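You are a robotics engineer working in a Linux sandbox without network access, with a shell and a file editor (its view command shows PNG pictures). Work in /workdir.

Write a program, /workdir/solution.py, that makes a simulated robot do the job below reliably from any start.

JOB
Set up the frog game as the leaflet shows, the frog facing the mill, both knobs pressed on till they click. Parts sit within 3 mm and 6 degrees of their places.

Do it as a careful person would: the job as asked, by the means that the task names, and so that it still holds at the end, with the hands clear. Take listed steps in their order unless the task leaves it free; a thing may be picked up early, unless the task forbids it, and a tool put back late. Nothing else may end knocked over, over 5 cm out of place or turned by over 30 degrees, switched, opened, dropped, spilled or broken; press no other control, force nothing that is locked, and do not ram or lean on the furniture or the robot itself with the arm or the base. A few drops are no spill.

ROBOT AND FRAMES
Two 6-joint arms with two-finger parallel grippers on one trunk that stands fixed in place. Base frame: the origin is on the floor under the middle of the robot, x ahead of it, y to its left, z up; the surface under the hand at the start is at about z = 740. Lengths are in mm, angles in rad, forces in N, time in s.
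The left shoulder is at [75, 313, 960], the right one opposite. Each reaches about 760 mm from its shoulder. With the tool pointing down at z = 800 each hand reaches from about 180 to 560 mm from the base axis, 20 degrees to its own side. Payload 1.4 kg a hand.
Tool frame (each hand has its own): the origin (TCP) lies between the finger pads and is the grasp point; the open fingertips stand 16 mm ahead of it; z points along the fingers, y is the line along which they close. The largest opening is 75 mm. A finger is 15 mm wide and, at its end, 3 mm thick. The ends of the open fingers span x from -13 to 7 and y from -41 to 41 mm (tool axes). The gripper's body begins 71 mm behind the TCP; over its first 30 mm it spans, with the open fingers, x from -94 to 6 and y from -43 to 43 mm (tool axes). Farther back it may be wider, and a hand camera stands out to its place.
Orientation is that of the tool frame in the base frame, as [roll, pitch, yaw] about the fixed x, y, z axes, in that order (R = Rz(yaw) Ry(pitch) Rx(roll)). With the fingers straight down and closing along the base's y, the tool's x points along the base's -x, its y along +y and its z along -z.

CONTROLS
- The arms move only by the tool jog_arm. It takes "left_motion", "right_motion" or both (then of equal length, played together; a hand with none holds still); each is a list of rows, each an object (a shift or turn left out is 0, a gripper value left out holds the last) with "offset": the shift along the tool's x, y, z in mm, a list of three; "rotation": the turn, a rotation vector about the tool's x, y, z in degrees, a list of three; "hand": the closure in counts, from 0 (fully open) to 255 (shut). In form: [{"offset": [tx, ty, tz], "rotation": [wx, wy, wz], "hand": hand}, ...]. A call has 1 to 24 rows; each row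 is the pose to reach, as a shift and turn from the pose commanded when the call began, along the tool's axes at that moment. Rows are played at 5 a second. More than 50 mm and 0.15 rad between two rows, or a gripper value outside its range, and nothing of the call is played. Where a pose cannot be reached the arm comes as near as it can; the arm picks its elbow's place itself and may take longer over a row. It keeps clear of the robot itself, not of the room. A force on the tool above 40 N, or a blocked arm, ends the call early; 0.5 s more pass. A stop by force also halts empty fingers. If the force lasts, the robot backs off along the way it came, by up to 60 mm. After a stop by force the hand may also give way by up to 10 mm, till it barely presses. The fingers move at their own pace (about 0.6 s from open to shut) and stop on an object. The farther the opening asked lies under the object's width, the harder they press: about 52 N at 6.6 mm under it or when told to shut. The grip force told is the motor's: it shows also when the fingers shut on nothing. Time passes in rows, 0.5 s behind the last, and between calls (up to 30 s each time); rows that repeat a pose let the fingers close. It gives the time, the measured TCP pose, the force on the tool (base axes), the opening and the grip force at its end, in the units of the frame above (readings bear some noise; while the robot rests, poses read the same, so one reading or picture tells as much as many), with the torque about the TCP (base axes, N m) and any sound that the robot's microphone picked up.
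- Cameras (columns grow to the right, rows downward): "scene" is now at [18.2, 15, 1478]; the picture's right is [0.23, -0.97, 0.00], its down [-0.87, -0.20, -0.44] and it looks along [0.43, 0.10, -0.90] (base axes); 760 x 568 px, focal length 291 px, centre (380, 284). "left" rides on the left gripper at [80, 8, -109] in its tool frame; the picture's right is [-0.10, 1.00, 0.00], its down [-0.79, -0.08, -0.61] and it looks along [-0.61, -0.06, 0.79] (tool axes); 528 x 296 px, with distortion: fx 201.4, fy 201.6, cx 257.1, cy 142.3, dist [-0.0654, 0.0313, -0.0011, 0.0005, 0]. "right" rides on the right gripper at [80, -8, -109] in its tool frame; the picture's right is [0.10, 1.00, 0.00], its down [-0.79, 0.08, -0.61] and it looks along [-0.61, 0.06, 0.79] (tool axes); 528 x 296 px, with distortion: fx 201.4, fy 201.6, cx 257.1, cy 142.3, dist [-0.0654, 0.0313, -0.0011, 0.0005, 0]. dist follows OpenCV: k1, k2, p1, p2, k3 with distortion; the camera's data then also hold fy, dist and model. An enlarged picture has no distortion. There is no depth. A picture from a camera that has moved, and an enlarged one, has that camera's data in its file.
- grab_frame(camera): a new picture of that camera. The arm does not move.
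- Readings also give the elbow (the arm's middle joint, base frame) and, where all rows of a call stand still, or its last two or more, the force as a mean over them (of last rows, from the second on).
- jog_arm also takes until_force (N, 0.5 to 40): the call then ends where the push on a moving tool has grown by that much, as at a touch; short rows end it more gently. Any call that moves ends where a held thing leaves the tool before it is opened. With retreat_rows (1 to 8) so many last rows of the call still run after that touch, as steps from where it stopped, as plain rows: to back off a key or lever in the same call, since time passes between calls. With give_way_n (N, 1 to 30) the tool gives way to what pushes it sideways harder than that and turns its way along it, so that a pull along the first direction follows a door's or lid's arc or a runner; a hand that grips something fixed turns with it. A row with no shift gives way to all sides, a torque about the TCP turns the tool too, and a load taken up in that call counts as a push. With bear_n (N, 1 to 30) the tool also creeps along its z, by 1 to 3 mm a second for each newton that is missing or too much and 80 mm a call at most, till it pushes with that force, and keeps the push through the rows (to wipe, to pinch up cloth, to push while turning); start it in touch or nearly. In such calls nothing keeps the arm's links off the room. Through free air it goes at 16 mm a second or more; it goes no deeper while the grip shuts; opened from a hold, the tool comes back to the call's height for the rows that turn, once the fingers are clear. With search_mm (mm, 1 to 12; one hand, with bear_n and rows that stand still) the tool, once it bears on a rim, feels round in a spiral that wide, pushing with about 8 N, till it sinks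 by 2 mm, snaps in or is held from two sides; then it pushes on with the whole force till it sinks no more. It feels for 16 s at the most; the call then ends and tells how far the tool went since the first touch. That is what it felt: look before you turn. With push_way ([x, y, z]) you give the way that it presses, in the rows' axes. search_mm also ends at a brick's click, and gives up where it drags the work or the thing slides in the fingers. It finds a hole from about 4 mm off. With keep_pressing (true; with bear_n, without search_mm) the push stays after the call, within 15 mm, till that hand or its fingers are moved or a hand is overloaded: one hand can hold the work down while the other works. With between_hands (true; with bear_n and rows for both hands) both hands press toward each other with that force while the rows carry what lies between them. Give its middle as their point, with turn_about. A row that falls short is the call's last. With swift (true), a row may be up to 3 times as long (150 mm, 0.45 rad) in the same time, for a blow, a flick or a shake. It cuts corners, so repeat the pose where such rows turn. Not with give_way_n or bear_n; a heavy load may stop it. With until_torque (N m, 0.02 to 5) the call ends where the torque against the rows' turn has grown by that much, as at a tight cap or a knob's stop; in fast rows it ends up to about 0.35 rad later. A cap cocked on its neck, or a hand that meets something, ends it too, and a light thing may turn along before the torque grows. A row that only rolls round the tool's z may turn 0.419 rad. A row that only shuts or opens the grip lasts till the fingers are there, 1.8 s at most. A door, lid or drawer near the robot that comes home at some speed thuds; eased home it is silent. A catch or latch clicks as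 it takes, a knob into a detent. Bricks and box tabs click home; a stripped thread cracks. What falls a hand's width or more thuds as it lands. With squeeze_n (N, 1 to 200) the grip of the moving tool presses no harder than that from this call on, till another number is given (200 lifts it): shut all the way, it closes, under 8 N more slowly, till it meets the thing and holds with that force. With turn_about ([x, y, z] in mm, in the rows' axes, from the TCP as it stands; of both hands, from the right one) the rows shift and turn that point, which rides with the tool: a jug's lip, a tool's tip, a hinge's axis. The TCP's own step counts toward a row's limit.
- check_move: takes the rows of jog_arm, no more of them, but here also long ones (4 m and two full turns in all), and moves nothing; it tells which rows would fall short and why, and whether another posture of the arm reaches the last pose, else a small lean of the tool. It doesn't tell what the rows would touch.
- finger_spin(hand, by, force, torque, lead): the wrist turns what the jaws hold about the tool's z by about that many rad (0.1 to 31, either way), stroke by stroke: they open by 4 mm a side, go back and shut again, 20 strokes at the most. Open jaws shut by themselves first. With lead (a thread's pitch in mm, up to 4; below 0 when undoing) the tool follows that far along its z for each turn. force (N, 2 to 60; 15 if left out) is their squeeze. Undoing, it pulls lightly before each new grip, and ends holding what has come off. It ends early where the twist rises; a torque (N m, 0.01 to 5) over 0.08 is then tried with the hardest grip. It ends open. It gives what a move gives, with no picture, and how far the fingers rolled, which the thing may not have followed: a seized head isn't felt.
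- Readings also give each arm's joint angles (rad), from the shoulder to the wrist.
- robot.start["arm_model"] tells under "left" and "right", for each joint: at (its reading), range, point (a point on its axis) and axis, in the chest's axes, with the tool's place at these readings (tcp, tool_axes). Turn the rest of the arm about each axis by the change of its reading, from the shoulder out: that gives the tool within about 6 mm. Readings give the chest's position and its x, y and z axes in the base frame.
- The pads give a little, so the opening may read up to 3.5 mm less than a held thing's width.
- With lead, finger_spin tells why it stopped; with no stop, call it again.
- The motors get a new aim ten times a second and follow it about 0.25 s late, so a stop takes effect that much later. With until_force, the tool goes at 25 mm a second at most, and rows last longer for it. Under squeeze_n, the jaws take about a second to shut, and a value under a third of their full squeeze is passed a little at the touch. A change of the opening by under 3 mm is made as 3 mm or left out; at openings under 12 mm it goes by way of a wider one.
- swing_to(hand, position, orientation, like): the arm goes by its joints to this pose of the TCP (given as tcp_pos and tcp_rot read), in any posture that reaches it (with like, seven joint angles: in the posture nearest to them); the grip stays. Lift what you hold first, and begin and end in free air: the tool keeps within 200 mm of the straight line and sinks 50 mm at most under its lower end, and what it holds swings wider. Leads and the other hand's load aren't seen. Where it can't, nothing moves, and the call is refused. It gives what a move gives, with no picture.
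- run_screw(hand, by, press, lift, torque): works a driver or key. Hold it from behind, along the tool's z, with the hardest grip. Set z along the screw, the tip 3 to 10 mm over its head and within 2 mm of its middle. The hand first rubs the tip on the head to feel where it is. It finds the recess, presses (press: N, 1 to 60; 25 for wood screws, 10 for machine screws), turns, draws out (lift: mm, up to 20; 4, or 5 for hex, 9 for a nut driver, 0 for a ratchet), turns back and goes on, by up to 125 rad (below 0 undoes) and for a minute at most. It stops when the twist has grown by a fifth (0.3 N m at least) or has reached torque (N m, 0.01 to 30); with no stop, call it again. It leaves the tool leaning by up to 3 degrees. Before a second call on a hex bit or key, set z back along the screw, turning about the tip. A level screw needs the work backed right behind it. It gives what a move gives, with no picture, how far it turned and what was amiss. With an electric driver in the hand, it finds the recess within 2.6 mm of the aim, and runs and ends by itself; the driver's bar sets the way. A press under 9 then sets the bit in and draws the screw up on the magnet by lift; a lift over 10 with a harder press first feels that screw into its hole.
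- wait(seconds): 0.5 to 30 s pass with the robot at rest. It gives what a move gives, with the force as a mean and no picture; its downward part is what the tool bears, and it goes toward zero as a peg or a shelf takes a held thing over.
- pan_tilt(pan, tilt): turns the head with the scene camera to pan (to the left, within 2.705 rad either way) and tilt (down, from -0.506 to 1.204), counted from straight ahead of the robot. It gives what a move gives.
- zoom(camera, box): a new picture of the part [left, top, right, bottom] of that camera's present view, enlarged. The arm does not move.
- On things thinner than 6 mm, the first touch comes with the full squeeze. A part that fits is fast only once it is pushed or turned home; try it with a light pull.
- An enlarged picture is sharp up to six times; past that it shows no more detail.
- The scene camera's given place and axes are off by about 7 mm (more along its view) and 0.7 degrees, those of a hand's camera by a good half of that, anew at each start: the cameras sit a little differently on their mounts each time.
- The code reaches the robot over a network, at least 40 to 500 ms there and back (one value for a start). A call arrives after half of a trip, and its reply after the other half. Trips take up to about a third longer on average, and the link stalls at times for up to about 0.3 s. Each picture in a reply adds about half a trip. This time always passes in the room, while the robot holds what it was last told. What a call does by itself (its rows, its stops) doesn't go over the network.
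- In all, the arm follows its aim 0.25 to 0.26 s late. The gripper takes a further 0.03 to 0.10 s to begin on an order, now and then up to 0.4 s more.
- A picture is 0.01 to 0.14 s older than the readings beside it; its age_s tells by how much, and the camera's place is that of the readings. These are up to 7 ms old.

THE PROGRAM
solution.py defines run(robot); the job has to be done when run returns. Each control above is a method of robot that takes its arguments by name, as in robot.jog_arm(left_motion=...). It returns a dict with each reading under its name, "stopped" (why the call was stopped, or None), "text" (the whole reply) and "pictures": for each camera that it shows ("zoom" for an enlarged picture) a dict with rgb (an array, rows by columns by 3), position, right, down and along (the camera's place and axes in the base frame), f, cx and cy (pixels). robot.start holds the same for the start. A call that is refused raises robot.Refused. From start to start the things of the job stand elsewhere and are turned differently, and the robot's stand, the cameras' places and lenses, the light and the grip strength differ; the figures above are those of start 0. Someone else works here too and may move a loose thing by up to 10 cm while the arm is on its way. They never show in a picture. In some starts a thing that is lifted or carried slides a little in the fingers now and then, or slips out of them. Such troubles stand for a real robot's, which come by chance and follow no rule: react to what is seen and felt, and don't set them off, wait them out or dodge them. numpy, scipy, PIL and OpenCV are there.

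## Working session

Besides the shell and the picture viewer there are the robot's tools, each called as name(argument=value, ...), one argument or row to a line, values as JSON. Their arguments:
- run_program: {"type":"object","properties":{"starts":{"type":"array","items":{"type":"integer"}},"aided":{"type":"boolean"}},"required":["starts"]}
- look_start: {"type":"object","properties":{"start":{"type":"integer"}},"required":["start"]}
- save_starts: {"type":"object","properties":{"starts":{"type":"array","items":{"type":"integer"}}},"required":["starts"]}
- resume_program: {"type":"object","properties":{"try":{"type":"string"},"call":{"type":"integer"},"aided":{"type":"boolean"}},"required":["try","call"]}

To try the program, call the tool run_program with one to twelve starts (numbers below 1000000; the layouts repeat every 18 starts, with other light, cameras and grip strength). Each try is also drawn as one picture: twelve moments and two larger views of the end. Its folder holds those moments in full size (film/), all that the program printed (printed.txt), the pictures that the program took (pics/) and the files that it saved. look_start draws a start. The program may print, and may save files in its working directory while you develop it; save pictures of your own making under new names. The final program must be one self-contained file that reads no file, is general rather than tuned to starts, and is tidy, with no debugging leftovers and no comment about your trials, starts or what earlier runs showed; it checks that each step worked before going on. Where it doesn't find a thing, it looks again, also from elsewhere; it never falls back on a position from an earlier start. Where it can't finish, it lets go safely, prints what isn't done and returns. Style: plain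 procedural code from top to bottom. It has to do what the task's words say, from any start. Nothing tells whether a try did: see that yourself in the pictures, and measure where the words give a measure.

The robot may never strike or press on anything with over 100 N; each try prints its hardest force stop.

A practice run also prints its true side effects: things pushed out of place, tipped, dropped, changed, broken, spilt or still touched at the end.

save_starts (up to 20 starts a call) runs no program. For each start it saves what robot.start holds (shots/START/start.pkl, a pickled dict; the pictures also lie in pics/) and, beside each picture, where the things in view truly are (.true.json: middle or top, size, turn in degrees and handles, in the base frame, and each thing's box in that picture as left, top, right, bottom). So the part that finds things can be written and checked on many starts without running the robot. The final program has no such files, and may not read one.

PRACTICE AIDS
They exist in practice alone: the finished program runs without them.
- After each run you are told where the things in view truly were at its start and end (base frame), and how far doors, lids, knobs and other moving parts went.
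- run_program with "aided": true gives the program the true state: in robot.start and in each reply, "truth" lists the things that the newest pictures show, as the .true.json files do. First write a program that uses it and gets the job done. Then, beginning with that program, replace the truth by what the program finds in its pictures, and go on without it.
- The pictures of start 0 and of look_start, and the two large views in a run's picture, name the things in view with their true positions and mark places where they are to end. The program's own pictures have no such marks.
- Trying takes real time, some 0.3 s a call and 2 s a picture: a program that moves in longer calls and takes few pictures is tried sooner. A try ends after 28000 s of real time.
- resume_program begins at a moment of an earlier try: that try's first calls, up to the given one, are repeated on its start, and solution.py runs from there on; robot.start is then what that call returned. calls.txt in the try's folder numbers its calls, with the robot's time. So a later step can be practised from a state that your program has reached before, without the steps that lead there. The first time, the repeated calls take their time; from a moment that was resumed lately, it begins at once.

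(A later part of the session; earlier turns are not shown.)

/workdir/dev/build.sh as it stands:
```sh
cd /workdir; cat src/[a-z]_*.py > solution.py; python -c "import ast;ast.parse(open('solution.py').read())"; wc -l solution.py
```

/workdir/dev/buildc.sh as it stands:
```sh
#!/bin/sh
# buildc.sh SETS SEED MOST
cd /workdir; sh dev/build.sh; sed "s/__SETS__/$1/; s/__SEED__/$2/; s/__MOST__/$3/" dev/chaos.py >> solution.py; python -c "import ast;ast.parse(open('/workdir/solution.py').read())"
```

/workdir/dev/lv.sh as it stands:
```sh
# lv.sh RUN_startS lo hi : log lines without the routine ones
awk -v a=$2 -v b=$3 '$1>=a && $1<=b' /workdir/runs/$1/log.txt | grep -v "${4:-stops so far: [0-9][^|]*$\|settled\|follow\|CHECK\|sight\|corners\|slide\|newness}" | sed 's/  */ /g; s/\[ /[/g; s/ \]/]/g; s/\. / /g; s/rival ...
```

```bash
cd /workdir; for c in 182 562 862; do sh dev/lv.sh 028_start39 $((c-8)) $((c+12)) | grep -v "watch\|fit " | cut -c1-170 | head -9; grep "^$((c-3)) \|^$((c-2)) \|^$((c-1)) \|^$c " runs/028_start39/calls.txt | tr '\n' ';'; echo; done
```

```text
177 grasp 59.40 60
180 hold [0.5 0.4 -0.2 -0 -0 -0.1]
181 TEXT stopped in row 5 (right hand): the held thing left the tool; the commanded pose is now the measured one
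182 SETBACK the arm stopped: stopped in row 5 (right hand): the held thing left the tool; the commanded pose is now the measured one 
184 TEXT right hand out of reach, approached as far as the arm can: row 6 (row 6: joint 4 at its end (1 is at the shoulder); short by 9.0 mm and 0.0 rad)
189 confirm scene 1 mill 0.89 [518.4 -264.2 740.] up [0 0 10.] 
189 STEP mill at [-58 0.] 2
190 PLAN mill right 2.54 True 60 [-2.5 0 39.7] [1.4 0 -9.9] (75.00 75.00) False
179 275.0 s zoom;180 275.3 s zoom;181 278.5 s jog_arm;182 279.4 s swing_to;
557 grasp 23.30 24.00
560 hold [0.5 -0.4 -0.2 0.1 -0.2 -0.2]
561 TEXT stopped in row 7 (left hand): the held thing left the tool; the commanded pose is now the measured one
561 HEARD thud
562 SETBACK the arm stopped: stopped in row 7 (left hand): the held thing left the tool; the commanded pose is now the measured one 
564 TEXT left hand out of reach, approached as far as the arm can: row 6 (row 6: joint 4 at its end (1 is at the shoulder); short by 5.0 mm and 0.0 rad)
569 confirm scene 1 short post 0.37 [539.4 443.3 740.1] up [0 -0 10.] 
570 confirm scene 1 short post 0.25 [550.5 243.7 740.] up [0 0 10.] 
571 confirm scene 1 short post 0.29 [561.9 271.8 740.] up [0 -0 10.] 
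559 810.7 s zoom;560 811.0 s zoom;561 814.1 s jog_arm;562 815.0 s swing_to;
857 grasp 25.60 27
860 hold [-0.5 0.5 0.5 -0 -1.4 -1.7]
861 TEXT stopped in row 7 (right hand): the held thing left the tool; the commanded pose is now the measured one
862 SETBACK the arm stopped: stopped in row 7 (right hand): the held thing left the tool; the commanded pose is now the measured one 
868 confirm scene 1 knob 0.60 [353.3 -328.2 740.] up [0 -0 10.] 
868 STEP knob at [102 -142.] 2
872 confirm right 2 knob 0.85 [348.2 -315.5 751.4] up [9.9 -0.1 1.2] 
859 1191.3 s zoom;860 1191.7 s zoom;861 1194.0 s jog_arm;862 1194.9 s swing_to;
```

```bash
cd /workdir; sh dev/buildc.sh "[['.tall post','.short post','back panel','side panel']]" 1 12
```

```text
2699 solution.py
```

run_program(
  starts=[48,49,50,51,52,53,54,55,56,57,58,59],
)

```text
start 48: the program ran to its end; ended at 1058 s after 737 calls; force stops 0; side effects: none; picture: runs/029_start48/film.png
truly, at the start (base frame, mm): tall post middle [628.0, 446.0, 794.0], turned -104.0 degrees; short post middle [420.0, 349.0, 769.0], turned -116.0 degrees; tall post middle [564.0, 380.0, 794.0], turned -89.0 degrees; short post middle [349.0, 270.0, 769.0], turned -53.0 degrees; back panel middle [540.0, 310.0, 792.0], turned 0.0 degrees; side panel middle [540.0, 260.0, 784.0], turned 0.0 degrees; side panel middle [540.0, 210.0, 784.0], turned 0.0 degrees; cast frog middle [765.0, -166.0, 773.0], turned -108.0 degrees; mill frame middle [629.0, -290.0, 763.0], turned -105.0 degrees; paddle wheel middle [428.0, -250.0, 753.0], turned -78.0 degrees; bridge middle [737.0, -260.0, 767.0], turned -118.0 degrees; bridge middle [508.0, -284.0, 767.0], turned -120.0 degrees; post knob middle [474.0, -363.0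, 754.0], turned -67.0 degrees; post knob middle [326.0, -284.0, 754.0], turned -101.0 degrees; game board middle [550.0, -15.0, 757.0], turned -90.0 degrees
truly, at the end (base frame, mm): tall post middle [651.0, 126.0, 812.0], turned -91.0 degrees; short post middle [447.0, 127.0, 787.0], turned 180.0 degrees; tall post middle [650.0, -158.0, 812.0], turned -180.0 degrees; short post middle [446.0, -157.0, 787.0], turned 180.0 degrees; back panel middle [650.0, -16.0, 821.0], turned -90.0 degrees; side panel middle [550.0, 127.0, 813.0], turned 0.0 degrees; side panel middle [549.0, -157.0, 813.0], turned 0.0 degrees; cast frog middle [765.0, -166.0, 773.0], turned -108.0 degrees; mill frame middle [629.0, -290.0, 763.0], turned -105.0 degrees; paddle wheel middle [428.0, -250.0, 753.0], turned -78.0 degrees; bridge middle [737.0, -260.0, 767.0], turned -118.0 degrees; bridge middle [508.0, -284.0, 767.0], turned -120.0 degrees; post knob middle [474.0, -363.0, 754.0], turned -67.0 degrees; post knob middle [326.0, -284.0, 754.0], turned -101.0 degrees
The frog game is set up.

start 49: the program ran to its end; ended at 986 s after 628 calls; force stops 0; side effects: none; picture: runs/029_start49/film.png
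truly, at the start (base frame, mm): tall post middle [589.0, 450.0, 794.0], turned -92.0 degrees; short post middle [557.0, 374.0, 769.0], turned -61.0 degrees; tall post middle [632.0, 362.0, 794.0], turned -98.0 degrees; short post middle [398.0, 408.0, 769.0], turned -52.0 degrees; back panel middle [540.0, 310.0, 792.0], turned 0.0 degrees; side panel middle [540.0, 260.0, 784.0], turned 0.0 degrees; side panel middle [540.0, 210.0, 784.0], turned 0.0 degrees; cast frog middle [641.0, -268.0, 773.0], turned -58.0 degrees; mill frame middle [489.0, -271.0, 763.0], turned -87.0 degrees; paddle wheel middle [347.0, -155.0, 753.0], turned -69.0 degrees; bridge middle [748.0, -389.0, 767.0], turned -116.0 degrees; bridge middle [546.0, -249.0, 767.0], turned -91.0 degrees; post knob middle [420.0, -256.0, 754.0], turned -76.0 degrees; post knob middle [302.0, -306.0, 754.0], turned -84.0 degrees
truly, at the end (base frame, mm): tall post middle [652.0, 127.0, 812.0], turned -91.0 degrees; short post middle [448.0, 127.0, 787.0], turned -180.0 degrees; tall post middle [652.0, -157.0, 812.0], turned -179.0 degrees; short post middle [448.0, -157.0, 787.0], turned -180.0 degrees; back panel middle [651.0, -14.0, 821.0], turned -90.0 degrees; side panel middle [551.0, -157.0, 813.0], turned 0.0 degrees; side panel middle [576.0, 166.0, 754.0], turned 11.0 degrees; cast frog middle [641.0, -268.0, 773.0], turned -58.0 degrees; mill frame middle [489.0, -271.0, 763.0], turned -87.0 degrees; paddle wheel middle [352.0, -521.0, 753.0], turned 140.0 degrees; bridge middle [748.0, -389.0, 767.0], turned -116.0 degrees; bridge middle [546.0, -249.0, 767.0], turned -91.0 degrees; post knob middle [420.0, -256.0, 754.0], turned -76.0 degrees; post knob middle [302.0, -306.0, 754.0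], turned -84.0 degrees
The frog game is set up.

start 50: the program ran to its end; ended at 1586 s after 743 calls; force stops 0; side effects: none; picture: runs/029_start50/film.png
truly, at the start (base frame, mm): tall post middle [675.0, 417.0, 794.0], turned -80.0 degrees; short post middle [370.0, 346.0, 769.0], turned -104.0 degrees; tall post middle [610.0, 369.0, 794.0], turned -97.0 degrees; short post middle [548.0, 392.0, 769.0], turned -84.0 degrees; back panel middle [540.0, 310.0, 792.0], turned 0.0 degrees; side panel middle [540.0, 260.0, 784.0], turned 0.0 degrees; side panel middle [540.0, 210.0, 784.0], turned 0.0 degrees; cast frog middle [632.0, -288.0, 773.0], turned -53.0 degrees; mill frame middle [489.0, -239.0, 763.0], turned -69.0 degrees; paddle wheel middle [344.0, -182.0, 753.0], turned -79.0 degrees; bridge middle [655.0, -413.0, 767.0], turned -101.0 degrees; bridge middle [510.0, -411.0, 767.0], turned -82.0 degrees; post knob middle [380.0, -375.0, 754.0], turned -60.0 degrees; post knob middle [332.0, -407.0, 754.0], turned -90.0 degrees
truly, at the end (base frame, mm): tall post middle [651.0, 128.0, 812.0], turned -90.0 degrees; short post middle [446.0, -156.0, 787.0], turned 180.0 degrees; tall post middle [650.0, -156.0, 812.0], turned 180.0 degrees; short post middle [447.0, 128.0, 787.0], turned 180.0 degrees; back panel middle [650.0, -14.0, 821.0], turned -90.0 degrees; side panel middle [549.0, 127.0, 813.0], turned 0.0 degrees; side panel middle [513.0, 232.0, 765.0], turned -15.0 degrees; cast frog middle [632.0, -288.0, 773.0], turned -53.0 degrees; mill frame middle [489.0, -239.0, 763.0], turned -69.0 degrees; paddle wheel middle [383.0, -511.0, 753.0], turned 145.0 degrees; bridge middle [655.0, -413.0, 767.0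], turned -101.0 degrees; bridge middle [510.0, -411.0, 767.0], turned -82.0 degrees; post knob middle [380.0, -375.0, 754.0], turned -60.0 degrees; post knob middle [332.0, -407.0, 754.0], turned -90.0 degrees
The frog game is set up.

start 51: the program ran to its end; ended at 1351 s after 897 calls; force stops 0; side effects: none; picture: runs/029_start51/film.png
truly, at the start (base frame, mm): tall post middle [615.0, 419.0, 794.0], turned -97.0 degrees; short post middle [416.0, 347.0, 769.0], turned -107.0 degrees; tall post middle [685.0, 266.0, 794.0], turned -57.0 degrees; short post middle [492.0, 365.0, 769.0], turned -63.0 degrees; back panel middle [540.0, 310.0, 792.0], turned 0.0 degrees; side panel middle [540.0, 260.0, 784.0], turned 0.0 degrees; side panel middle [540.0, 210.0, 784.0], turned 0.0 degrees; cast frog middle [639.0, -288.0, 773.0], turned -83.0 degrees; mill frame middle [521.0, -255.0, 763.0], turned -125.0 degrees; paddle wheel middle [363.0, -261.0, 753.0], turned -52.0 degrees; bridge middle [633.0, -381.0, 767.0], turned -89.0 degrees; bridge middle [544.0, -369.0, 767.0], turned -55.0 degrees; post knob middle [362.0, -369.0, 754.0], turned -84.0 degrees; post knob middle [427.0, -350.0, 754.0], turned -79.0 degrees
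truly, at the end (base frame, mm): tall post middle [652.0, 126.0, 812.0], turned -90.0 degrees; short post middle [447.0, -157.0, 787.0], turned 90.0 degrees; tall post middle [651.0, -158.0, 812.0], turned 180.0 degrees; short post middle [448.0, 126.0, 787.0], turned 90.0 degrees; back panel middle [449.0, 337.0, 761.0], turned 23.0 degrees; side panel middle [481.0, 156.0, 769.0], turned 0.0 degrees; side panel middle [549.0, -157.0, 813.0], turned 0.0 degrees; cast frog middle [639.0, -288.0, 773.0], turned -83.0 degrees; mill frame middle [521.0, -255.0, 763.0], turned -125.0 degrees; paddle wheel middle [363.0, -261.0, 753.0], turned -52.0 degrees; bridge middle [633.0, -381.0, 767.0], turned -89.0 degrees; bridge middle [544.0, -369.0, 767.0], turned -55.0 degrees; post knob middle [362.0, -369.0, 754.0], turned -84.0 degrees; post knob middle [427.0, -350.0, 754.0], turned -79.0 degrees
The frog game is set up.

start 52: the program ran to its end; ended at 1613 s after 948 calls; force stops 0; side effects: none; picture: runs/029_start52/film.png
truly, at the start (base frame, mm): tall post middle [636.0, 432.0, 794.0], turned -94.0 degrees; short post middle [360.0, 370.0, 769.0], turned -112.0 degrees; tall post middle [537.0, 401.0, 794.0], turned -77.0 degrees; short post middle [503.0, 462.0, 769.0], turned -108.0 degrees; back panel middle [540.0, 310.0, 792.0], turned 0.0 degrees; side panel middle [540.0, 260.0, 784.0], turned 0.0 degrees; side panel middle [540.0, 210.0, 784.0], turned 0.0 degrees; cast frog middle [630.0, -250.0, 773.0], turned -68.0 degrees; mill frame middle [508.0, -248.0, 763.0], turned -112.0 degrees; paddle wheel middle [417.0, -262.0, 753.0], turned -75.0 degrees; bridge middle [763.0, -292.0, 767.0], turned -90.0 degrees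; bridge middle [544.0, -360.0, 767.0], turned -73.0 degrees; post knob middle [364.0, -369.0, 754.0], turned -96.0 degrees; post knob middle [546.0, -441.0, 754.0], turned -109.0 degrees
truly, at the end (base frame, mm): tall post middle [658.0, 127.0, 812.0], turned -90.0 degrees; short post middle [453.0, -157.0, 787.0], turned 180.0 degrees; tall post middle [657.0, -158.0, 812.0], turned 180.0 degrees; short post middle [454.0, 127.0, 787.0], turned 180.0 degrees; back panel middle [657.0, -15.0, 821.0], turned -90.0 degrees; side panel middle [555.0, -157.0, 813.0], turned 0.0 degrees; side panel middle [703.0, 64.0, 743.0], turned -80.0 degrees; cast frog middle [630.0, -250.0, 773.0], turned -68.0 degrees; mill frame middle [508.0, -248.0, 763.0], turned -112.0 degrees; paddle wheel middle [417.0, -262.0, 753.0], turned -75.0 degrees; bridge middle [763.0, -292.0, 767.0], turned -90.0 degrees; bridge middle [544.0, -360.0, 767.0], turned -73.0 degrees; post knob middle [364.0, -369.0, 754.0], turned -96.0 degrees; post knob middle [546.0, -441.0, 754.0], turned -109.0 degrees
The frog game is set up.

start 53: the program ran to its end; ended at 1056 s after 739 calls; force stops 0; side effects: none; picture: runs/029_start53/film.png
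truly, at the start (base frame, mm): tall post middle [651.0, 402.0, 794.0], turned -84.0 degrees; short post middle [605.0, 397.0, 769.0], turned -85.0 degrees; tall post middle [692.0, 358.0, 794.0], turned -107.0 degrees; short post middle [293.0, 379.0, 769.0], turned -107.0 degrees; back panel middle [540.0, 310.0, 792.0], turned 0.0 degrees; side panel middle [540.0, 260.0, 784.0], turned 0.0 degrees; side panel middle [540.0, 210.0, 784.0], turned 0.0 degrees; cast frog middle [626.0, -283.0, 773.0], turned -53.0 degrees; mill frame middle [520.0, -286.0, 763.0], turned -89.0 degrees; paddle wheel middle [379.0, -278.0, 753.0], turned -75.0 degrees; bridge middle [642.0, -371.0, 767.0], turned -123.0 degrees; bridge middle [558.0, -402.0, 767.0], turned -81.0 degrees; post knob middle [435.0, -349.0, 754.0], turned -114.0 degrees; post knob middle [504.0, -377.0, 754.0], turned -64.0 degrees
truly, at the end (base frame, mm): tall post middle [650.0, 127.0, 812.0], turned -90.0 degrees; short post middle [446.0, 127.0, 787.0], turned 180.0 degrees; tall post middle [649.0, -158.0, 812.0], turned 180.0 degrees; short post middle [445.0, -157.0, 787.0], turned 90.0 degrees; back panel middle [433.0, 313.0, 760.0], turned 23.0 degrees; side panel middle [547.0, 127.0, 813.0], turned 0.0 degrees; side panel middle [547.0, -157.0, 813.0], turned 0.0 degrees; cast frog middle [626.0, -283.0, 773.0], turned -53.0 degrees; mill frame middle [520.0, -286.0, 763.0], turned -89.0 degrees; paddle wheel middle [379.0, -278.0, 753.0], turned -75.0 degrees; bridge middle [642.0, -371.0, 767.0], turned -123.0 degrees; bridge middle [558.0, -402.0, 767.0], turned -81.0 degrees; post knob middle [435.0, -349.0, 754.0], turned -114.0 degrees; post knob middle [504.0, -377.0, 754.0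], turned -64.0 degrees
The frog game is set up.

start 54: the program ran to its end; ended at 1531 s after 1074 calls; force stops 0; side effects: none; picture: runs/029_start54/film.png
truly, at the start (base frame, mm): tall post middle [511.0, 350.0, 794.0], turned -93.0 degrees; short post middle [396.0, 269.0, 769.0], turned -63.0 degrees; tall post middle [574.0, 432.0, 794.0], turned -84.0 degrees; short post middle [378.0, 405.0, 769.0], turned -110.0 degrees; back panel middle [540.0, 310.0, 792.0], turned 0.0 degrees; side panel middle [540.0, 260.0, 784.0], turned 0.0 degrees; side panel middle [540.0, 210.0, 784.0], turned 0.0 degrees; cast frog middle [655.0, -268.0, 773.0], turned -99.0 degrees; mill frame middle [560.0, -236.0, 763.0], turned -128.0 degrees; paddle wheel middle [446.0, -243.0, 753.0], turned -56.0 degrees; bridge middle [603.0, -369.0, 767.0], turned -104.0 degrees; bridge middle [496.0, -341.0, 767.0], turned -119.0 degrees; post knob middle [375.0, -271.0, 754.0], turned -117.0 degrees; post knob middle [387.0, -341.0, 754.0], turned -69.0 degrees
truly, at the end (base frame, mm): tall post middle [660.0, -155.0, 812.0], turned -180.0 degrees; short post middle [456.0, -156.0, 787.0], turned -180.0 degrees; tall post middle [657.0, 130.0, 812.0], turned -90.0 degrees; short post middle [453.0, 127.0, 787.0], turned -180.0 degrees; back panel middle [384.0, 539.0, 743.0], turned 13.0 degrees; side panel middle [513.0, 295.0, 765.0], turned 22.0 degrees; side panel middle [773.0, 115.0, 743.0], turned -180.0 degrees; cast frog middle [655.0, -268.0, 773.0], turned -99.0 degrees; mill frame middle [560.0, -236.0, 763.0], turned -128.0 degrees; paddle wheel middle [446.0, -243.0, 753.0], turned -56.0 degrees; bridge middle [603.0,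 -369.0, 767.0], turned -104.0 degrees; bridge middle [496.0, -341.0, 767.0], turned -119.0 degrees; post knob middle [375.0, -271.0, 754.0], turned -117.0 degrees; post knob middle [387.0, -341.0, 754.0], turned -69.0 degrees
The frog game is set up.

start 55: the program ran to its end; ended at 915 s after 683 calls; force stops 0; side effects: none; picture: runs/029_start55/film.png
truly, at the start (base frame, mm): tall post middle [740.0, 301.0, 794.0], turned -92.0 degrees; short post middle [493.0, 390.0, 769.0], turned -63.0 degrees; tall post middle [612.0, 429.0, 794.0], turned -84.0 degrees; short post middle [496.0, 443.0, 769.0], turned -58.0 degrees; back panel middle [540.0, 310.0, 792.0], turned 0.0 degrees; side panel middle [540.0, 260.0, 784.0], turned 0.0 degrees; side panel middle [540.0, 210.0, 784.0], turned 0.0 degrees; cast frog middle [649.0, -259.0, 773.0], turned -64.0 degrees; mill frame middle [512.0, -231.0, 763.0], turned -101.0 degrees; paddle wheel middle [401.0, -246.0, 753.0], turned -55.0 degrees; bridge middle [599.0, -355.0, 767.0], turned -110.0 degrees; bridge middle [506.0, -380.0, 767.0], turned -76.0 degrees; post knob middle [409.0, -313.0, 754.0], turned -106.0 degrees; post knob middle [535.0, -460.0, 754.0], turned -73.0 degrees
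truly, at the end (base frame, mm): tall post middle [650.0, -158.0, 812.0], turned 180.0 degrees; short post middle [446.0, -158.0, 787.0], turned -89.0 degrees; tall post middle [651.0, 126.0, 812.0], turned -90.0 degrees; short post middle [447.0, 126.0, 787.0], turned 180.0 degrees; back panel middle [650.0, -15.0, 821.0], turned 90.0 degrees; side panel middle [548.0, -158.0, 813.0], turned 0.0 degrees; side panel middle [571.0, 180.0, 762.0], turned 0.0 degrees; cast frog middle [649.0, -259.0, 773.0], turned -64.0 degrees; mill frame middle [512.0, -231.0, 763.0], turned -101.0 degrees; paddle wheel middle [401.0, -246.0, 753.0], turned -55.0 degrees; bridge middle [599.0, -355.0, 767.0], turned -110.0 degrees; bridge middle [506.0, -380.0, 767.0], turned -76.0 degrees; post knob middle [409.0, -313.0, 754.0], turned -106.0 degrees; post knob middle [535.0, -460.0, 754.0], turned -73.0 degrees
The frog game is set up.

start 56: the program ran to its end; ended at 1560 s after 870 calls; force stops 0; side effects: none; picture: runs/029_start56/film.png
truly, at the start (base frame, mm): tall post middle [622.0, 449.0, 794.0], turned -83.0 degrees; short post middle [436.0, 345.0, 769.0], turned -125.0 degrees; tall post middle [625.0, 345.0, 794.0], turned -61.0 degrees; short post middle [350.0, 361.0, 769.0], turned -65.0 degrees; back panel middle [540.0, 310.0, 792.0], turned 0.0 degrees; side panel middle [540.0, 260.0, 784.0], turned 0.0 degrees; side panel middle [540.0, 210.0, 784.0], turned 0.0 degrees; cast frog middle [635.0, -230.0, 773.0], turned -109.0 degrees; mill frame middle [541.0, -276.0, 763.0], turned -83.0 degrees; paddle wheel middle [333.0, -255.0, 753.0], turned -66.0 degrees; bridge middle [620.0, -313.0, 767.0], turned -88.0 degrees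; bridge middle [533.0, -422.0, 767.0], turned -120.0 degrees; post knob middle [459.0, -219.0, 754.0], turned -103.0 degrees; post knob middle [426.0, -451.0, 754.0], turned -72.0 degrees
truly, at the end (base frame, mm): tall post middle [653.0, 122.0, 812.0], turned -90.0 degrees; short post middle [449.0, 123.0, 787.0], turned 180.0 degrees; tall post middle [651.0, -161.0, 812.0], turned -90.0 degrees; short post middle [447.0, -160.0, 787.0], turned 180.0 degrees; back panel middle [651.0, -20.0, 821.0], turned -90.0 degrees; side panel middle [562.0, 177.0, 768.0], turned 0.0 degrees; side panel middle [529.0, 178.0, 761.0], turned 0.0 degrees; cast frog middle [635.0, -230.0, 773.0], turned -109.0 degrees; mill frame middle [541.0, -276.0, 763.0], turned -83.0 degrees; paddle wheel middle [333.0, -255.0, 753.0], turned -66.0 degrees; bridge middle [620.0, -313.0, 767.0], turned -88.0 degrees; bridge middle [533.0, -422.0, 767.0], turned -120.0 degrees; post knob middle [459.0, -219.0, 754.0], turned -103.0 degrees; post knob middle [426.0, -451.0, 754.0], turned -72.0 degrees
The frog game is set up.

start 57: the program ran to its end; ended at 1261 s after 890 calls; force stops 0; side effects: none; picture: runs/029_start57/film.png
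truly, at the start (base frame, mm): tall post middle [766.0, 260.0, 794.0], turned -87.0 degrees; short post middle [494.0, 357.0, 769.0], turned -112.0 degrees; tall post middle [565.0, 352.0, 794.0], turned -70.0 degrees; short post middle [306.0, 268.0, 769.0], turned -114.0 degrees; back panel middle [540.0, 310.0, 792.0], turned 0.0 degrees; side panel middle [540.0, 260.0, 784.0], turned 0.0 degrees; side panel middle [540.0, 210.0, 784.0], turned 0.0 degrees; cast frog middle [636.0, -280.0, 773.0], turned -99.0 degrees; mill frame middle [503.0, -255.0, 763.0], turned -129.0 degrees; paddle wheel middle [326.0, -151.0, 753.0], turned -58.0 degrees; bridge middle [613.0, -382.0, 767.0], turned -116.0 degrees; bridge middle [516.0, -346.0, 767.0], turned -117.0 degrees; post knob middle [398.0, -359.0, 754.0], turned -114.0 degrees; post knob middle [310.0, -398.0, 754.0], turned -98.0 degrees
truly, at the end (base frame, mm): tall post middle [652.0, -157.0, 812.0], turned -180.0 degrees; short post middle [448.0, 126.0, 787.0], turned 90.0 degrees; tall post middle [645.0, 141.0, 828.0], turned 74.0 degrees; short post middle [448.0, -157.0, 787.0], turned 90.0 degrees; back panel middle [651.0, -16.0, 821.0], turned -90.0 degrees; side panel middle [549.0, 127.0, 813.0], turned 0.0 degrees; side panel middle [549.0, -157.0, 813.0], turned 0.0 degrees; cast frog middle [636.0, -280.0, 773.0], turned -99.0 degrees; mill frame middle [503.0, -255.0, 763.0], turned -129.0 degrees; paddle wheel middle [420.0, 460.0, 753.0], turned 17.0 degrees; bridge middle [613.0, -382.0, 767.0], turned -116.0 degrees; bridge middle [516.0, -346.0, 767.0], turned -117.0 degrees; post knob middle [398.0, -359.0, 754.0], turned -114.0 degrees; post knob middle [310.0, -398.0, 754.0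], turned -98.0 degrees
The frog game is set up.

start 58: the program ran to its end; ended at 1284 s after 763 calls; force stops 0; side effects: none; picture: runs/029_start58/film.png
truly, at the start (base frame, mm): tall post middle [774.0, 344.0, 794.0], turned -83.0 degrees; short post middle [376.0, 341.0, 769.0], turned -102.0 degrees; tall post middle [566.0, 438.0, 794.0], turned -58.0 degrees; short post middle [516.0, 399.0, 769.0], turned -56.0 degrees; back panel middle [540.0, 310.0, 792.0], turned 0.0 degrees; side panel middle [540.0, 260.0, 784.0], turned 0.0 degrees; side panel middle [540.0, 210.0, 784.0], turned 0.0 degrees; cast frog middle [626.0, -287.0, 773.0], turned -48.0 degrees; mill frame middle [491.0, -252.0, 763.0], turned -70.0 degrees; paddle wheel middle [363.0, -272.0, 753.0], turned -94.0 degrees; bridge middle [702.0, -397.0, 767.0], turned -115.0 degrees; bridge middle [515.0, -339.0, 767.0], turned -61.0 degrees; post knob middle [522.0, -413.0, 754.0], turned -107.0 degrees; post knob middle [321.0, -390.0, 754.0], turned -63.0 degrees
truly, at the end (base frame, mm): tall post middle [652.0, -156.0, 812.0], turned -180.0 degrees; short post middle [448.0, -157.0, 787.0], turned -180.0 degrees; tall post middle [650.0, 128.0, 812.0], turned -90.0 degrees; short post middle [446.0, 127.0, 787.0], turned -180.0 degrees; back panel middle [324.0, 210.0, 743.0], turned -1.0 degrees; side panel middle [548.0, 128.0, 813.0], turned 0.0 degrees; side panel middle [550.0, -157.0, 813.0], turned 0.0 degrees; cast frog middle [626.0, -287.0, 773.0], turned -48.0 degrees; mill frame middle [491.0, -252.0, 763.0], turned -70.0 degrees; paddle wheel middle [363.0, -272.0, 753.0], turned -94.0 degrees; bridge middle [702.0, -397.0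, 767.0], turned -115.0 degrees; bridge middle [515.0, -339.0, 767.0], turned -61.0 degrees; post knob middle [522.0, -413.0, 754.0], turned -107.0 degrees; post knob middle [321.0, -390.0, 754.0], turned -63.0 degrees
The frog game is set up.

start 59: the program ran to its end; ended at 1134 s after 617 calls; force stops 0; side effects: none; picture: runs/029_start59/film.png
truly, at the start (base frame, mm): tall post middle [681.0, 415.0, 794.0], turned -108.0 degrees; short post middle [497.0, 376.0, 769.0], turned -115.0 degrees; tall post middle [678.0, 361.0, 794.0], turned -113.0 degrees; short post middle [330.0, 342.0, 769.0], turned -121.0 degrees; back panel middle [540.0, 310.0, 792.0], turned 0.0 degrees; side panel middle [540.0, 260.0, 784.0], turned 0.0 degrees; side panel middle [540.0, 210.0, 784.0], turned 0.0 degrees; cast frog middle [673.0, -249.0, 773.0], turned -85.0 degrees; mill frame middle [562.0, -241.0, 763.0], turned -83.0 degrees; paddle wheel middle [453.0, -271.0, 753.0], turned -57.0 degrees; bridge middle [597.0, -348.0, 767.0], turned -103.0 degrees; bridge middle [503.0, -427.0, 767.0], turned -116.0 degrees; post knob middle [460.0, -348.0, 754.0], turned -98.0 degrees; post knob middle [332.0, -378.0, 754.0], turned -57.0 degrees
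truly, at the end (base frame, mm): tall post middle [655.0, 126.0, 812.0], turned -90.0 degrees; short post middle [450.0, 128.0, 787.0], turned 90.0 degrees; tall post middle [652.0, -158.0, 812.0], turned 180.0 degrees; short post middle [448.0, -157.0, 787.0], turned 180.0 degrees; back panel middle [411.0, 395.0, 757.0], turned -40.0 degrees; side panel middle [550.0, -158.0, 813.0], turned -1.0 degrees; side panel middle [552.0, 127.0, 813.0], turned 0.0 degrees; cast frog middle [673.0, -249.0, 773.0], turned -85.0 degrees; mill frame middle [562.0, -241.0, 763.0], turned -83.0 degrees; paddle wheel middle [453.0, -271.0, 753.0], turned -57.0 degrees; bridge middle [597.0, -348.0, 767.0], turned -103.0 degrees; bridge middle [503.0, -427.0, 767.0], turned -116.0 degrees; post knob middle [460.0, -348.0, 754.0], turned -98.0 degrees; post knob middle [332.0, -378.0, 754.0], turned -57.0 degrees
The frog game is set up.
```

```bash
cd /workdir; for s in 48 49 50 51 52 53 54 55 56 57 58 59; do echo -n "$s: "; awk '/STEP back panel/{f=1} f' runs/029_start$s/log.txt | grep "CHAOS drop\|PLAN\|NO WAY\|DRAW\|DONE\|SETBACK\|GIVEN\|HANDOVER\|search\|lost" | grep -v "CHAOS: the" | sed -E 's/CHAOS drop (.).*/drop_\1/; s/PLAN (.)[a-z ]* (l|r)[a-z]* [0-9.]* (T|F)[a-z]* ([0-9]*).*/P\1\2\3\4/; s/NO WAY (.).*/no/; s/DRAW (.).*/DRAW/; s/DONE (.).* (T|F)[a-z]* (T|F)[a-z]*/done\2\3/; s/GIVEN UP.*/GIVEUP/; s/HANDOVER.*/HO/; s/STEP search.*/search/; s/SETBACK (.{0,42}).*/[\1]/' | awk '{c=$1; $1=""; if ($0==p) {n++} else { if(n) printf "x%d",n+1; n=0; printf " %s%s", ($0~/drop|\[|no|DRAW/? c":" : ""), substr($0,2)}; p=$0} END{print ""}'; done
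```

```text
48:  PblT6 283:drop_b PblT6 343:[the back panel does not go all the way dow] PblT6 doneTT PslT6 495:drop_s PslT6 doneTT PslT6 576:drop_s lost tall post 0.00 0.81 search PslT6 632:[the left arm has no free way ] PslT49 HO doneTT
49:  PblT6 313:drop_b PblT6 doneTT PslT6 402:drop_s PslT6 437:drop_s PslT6 doneTT 504:nox11 GIVEUP lost side panel 0.59 0.96
50:  PblT6 293:drop_b PblT6 doneTT PslT6 386:drop_s 402:[the side panel is no longer where it was s]x10 GIVEUP 494:[the side panel is no longer where it was s]x6 PslT6 565:drop_s PslT6 HOx2 611:[the side panel is no longer where it was s] PslT6 638:[the side panel is no longer where it was s] PslT6 doneTT
51:  PblT6 301:[the back panel is no longer where it was s] PblT6 313:[the back panel is no longer where it was s] PblT6 331:drop_b PbrT6 352:[the right arm has no free way ] PblT6 357:[the left arm has no free way ] PbrT6 360:[the right arm has no free way ] PblT6 363:[the left arm has no free way ] PbrT6 366:[the right arm has no free way ] PblT6 369:[the left arm has no free way ] 375:no GIVEUP PslT6 392:drop_s PslT6 451:[the side panel does not go all the way dow] PslT6 550:[the side panel does not go all the way dow] PslT6 doneTT 730:nox6 785:DRAW lost back panel 0.32 1.00 PslT6 827:drop_s PslT6 848:[the side panel is no longer where it was s]x2 GIVEUP
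52:  PblT6 323:drop_b PblT6 401:[the back panel does not go all the way dow] PblT6 doneTT PslT6 513:drop_s PslT43 540:[the fingers did not get the side panel as ] PslT6 567:drop_s PslT6 doneTT 640:DRAWx11 GIVEUP
53:  PblT6 278:drop_b 301:nox2 PslT6 326:drop_s PslT43 353:[the fingers did not get the side panel as ] PslT43 373:[the fingers did not get the side panel as ] PslT6 400:drop_s PslT6 doneTT 487:DRAW 513:no PslT43 HO 526:[the left arm has no free way ] lost side panel 0.01 1.00 546:DRAWx2 PslT43 HO doneTT 673:nox5 GIVEUP
54:  PblT6 316:drop_b PblF6 doneFF 378:DRAWx8 GIVEUP PslT6 584:drop_s PslT6 619:drop_s 643:nox4 670:DRAWx3 GIVEUP 755:DRAWx7 930:[the side panel is no longer where it was s] 946:DRAW 950:[the side panel is no longer where it was s] 965:DRAWx3 1028:[the side panel is no longer where it was s] GIVEUP
55:  PblT6 278:drop_b PbrT6 309:[the right arm has no free way ] PbrT6 doneTT PslT6 452:drop_s PslT6 487:[the arm stopped: stopped in row 4 (left ha] PslT6 doneTT 568:nox11 GIVEUP
56:  PblT6 283:drop_b PblT6 363:[the back panel does not go all the way dow] PblT6 doneTT PslT6 456:drop_s PslT6 491:drop_s searchx2 560:no PslF6 570:[the fingers did not get the side panel as ] PslT6 588:[the side panel is no longer where it was s] PslF6 610:[the side panel is no longer where it was s]x4 GIVEUP 660:[the side panel is no longer where it was s] PslT6 681:[the fingers did not get the side panel as ] 692:[the side panel is no longer where it was s] PslT6 711:[the side panel is no longer where it was s]x2 PslT55 747:[the fingers did not get the side panel as ] PslT55 760:[the side panel is no longer where it was s] PslT6 781:[the fingers did not get the side panel as ] 792:[the side panel is no longer where it was s] PslT6 813:[the fingers did not get the side panel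 as ] PslT6 833:[the fingers did not get the side panel as ] GIVEUP
57:  PblT6 331:[the back panel is no longer where it was s] PblT6 349:drop_b PblT6 doneTT PslT6 451:drop_s PslT49 484:[the arm stopped: stopped in row 6 (left ha] PslT43 503:[the side panel is no longer where it was s] PslT43 HO doneTT PslT6 600:drop_s PslT49 HO 637:[the side panel is no longer where it was s] PslT55 HO 755:[the side panel does not go all the way dow] lost side panel 0.27 1.00 PsrT43 HO doneTT
58:  PblT6 274:drop_b 297:DRAW 323:no 332:DRAWx7 GIVEUP PslT6 528:[the side panel does not sit in the hand as] PslT6 544:drop_s PslT6 doneTT PslT6 650:drop_s lost back panel 0.69 1.00 PslT6 doneTT
59:  PblT6 275:drop_b 296:DRAWx3 366:nox2 PslT6 389:drop_s PslT6 doneTT 465:no PslT6 480:drop_s PslT6 496:[the side panel is no longer where it was s] PslT6 doneTT 566:nox3 GIVEUP
```

```bash
cd /workdir; ls; wc -l src/*
```

```text
dev
pics
runs
shots
solution.py
src
src_014
src_018
src_019
src_020
src_021
src_023
src_028
src_mid
start0
   170 src/a_geo.py
   174 src/b_parts.py
   244 src/c_vis.py
   137 src/d_kin.py
   147 src/e_arm.py
   477 src/f_see.py
   477 src/g_plan.py
   137 src/h_board.py
   479 src/i_handle.py
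   137 src/y_dev.py
   120 src/z_run.py
  2699 total
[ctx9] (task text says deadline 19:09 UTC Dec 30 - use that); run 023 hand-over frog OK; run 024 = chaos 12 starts
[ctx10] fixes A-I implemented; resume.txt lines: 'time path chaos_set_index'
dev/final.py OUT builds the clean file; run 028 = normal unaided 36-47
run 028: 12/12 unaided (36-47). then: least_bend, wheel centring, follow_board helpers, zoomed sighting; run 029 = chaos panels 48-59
```

```bash
cd /workdir; cat dev/final.py; python dev/final.py dev/final_out.py; sed -n 1,40p src/a_geo.py
```

```text
"""builds the clean solution from src/ (to the path given)"""
import ast, glob, re, sys, builtins
text = "".join(open(f).read() for f in sorted(glob.glob('/workdir/src/[a-z]_*.py')) if 'y_dev' not in f)
tree = ast.parse(text)
def is_dev(node):
    if isinstance(node, ast.Expr) and isinstance(node.value, ast.Call) and isinstance(node.value.func, ast.Name):
        return node.value.func.id in ("log", "keep_picture", "record", "checkpoint")
    if isinstance(node, ast.Assign):
        target = ast.unparse(node.targets[0])
        return target.startswith("DEV[") or target in ("kept", "given")
    if isinstance(node, (ast.If, ast.For)):
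        return all(map(is_dev, node.body + node.orelse))
    return False
drop = set()
for node in ast.walk(tree):
    if isinstance(node, ast.stmt) and is_dev(node):
        drop |= set(range(node.lineno, node.end_lineno + 1))
text = "".join(line for k, line in enumerate(text.splitlines(True), 1) if k not in drop)
text = text.replace("def main(robot):", "def run(robot):")
text = text.replace('except WORLD["robot"].Refused as refusal:\n        pass', 'except WORLD["robot"].Refused:\n        pass')
tree = ast.parse(text)
open(sys.argv[1], "w").write(text)
# a small lint: unknown names, unused names, long lines
top = set(dir(builtins))
for node in tree.body:
    if isinstance(node, (ast.FunctionDef, ast.ClassDef)): top.add(node.name)
    elif isinstance(node, (ast.Import, ast.ImportFrom)): top |= {a.asname or a.name for a in node.names}
    else: top |= {n.id for n in ast.walk(node) if isinstance(n, ast.Name) and isinstance(n.ctx, ast.Store)}
loads = {n.id for n in ast.walk(tree) if isinstance(n, ast.Name) and isinstance(n.ctx, ast.Load)}
print("unused globals:", sorted(top - set(dir(builtins)) - loads - {"run"}))
for node in tree.body:
    if isinstance(node, ast.FunctionDef):
        names = [n for n in ast.walk(node) if isinstance(n, ast.Name)]
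        stores = {n.id for n in names if not isinstance(n.ctx, ast.Load)} | {a.arg for a in ast.walk(node) if isinstance(a, ast.arg)}
        stores |= {n.name for n in ast.walk(node) if isinstance(n, (ast.FunctionDef, ast.ExceptHandler)) and n.name and n is not node}
        used = {n.id for n in names if isinstance(n.ctx, ast.Load)}
        if used - stores - top: print("UNKNOWN in", node.name, used - stores - top)
        if stores - used - {"_"}: print("unused in", node.name, stores - used - {"_"})
print("lines", text.count("\n"), "longest", max(map(len, text.splitlines())), "over 140:", sum(len(l) > 140 for l in text.splitlines()))
unused globals: []
unused in watch {'cost'}
lines 2514 longest 150 over 140: 17
import functools
import itertools

import cv2
import numpy as np
from scipy.spatial import ConvexHull
from scipy.spatial.transform import Rotation

# ---------------------------------------------------------------- poses (4 x 4, mm)

X, Y, Z = np.eye(3)
ORIGIN = np.zeros(3)


def pose(position=(0, 0, 0), rotation=None):
    result = np.eye(4)
    result[:3, 3] = position
    if rotation is not None:
        result[:3, :3] = rotation
    return result


def turn(vector):
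    return cv2.Rodrigues(np.array(vector, float))[0]


HALF_TURN = np.diag([-1.0, -1.0, 1.0, 1.0])


def turn_vector(rotation):
    return Rotation.from_matrix(rotation[:3, :3]).as_rotvec()


def rot_x(angle):
    return turn((angle, 0, 0))


def rot_y(angle):
    return turn((0, angle, 0))
```

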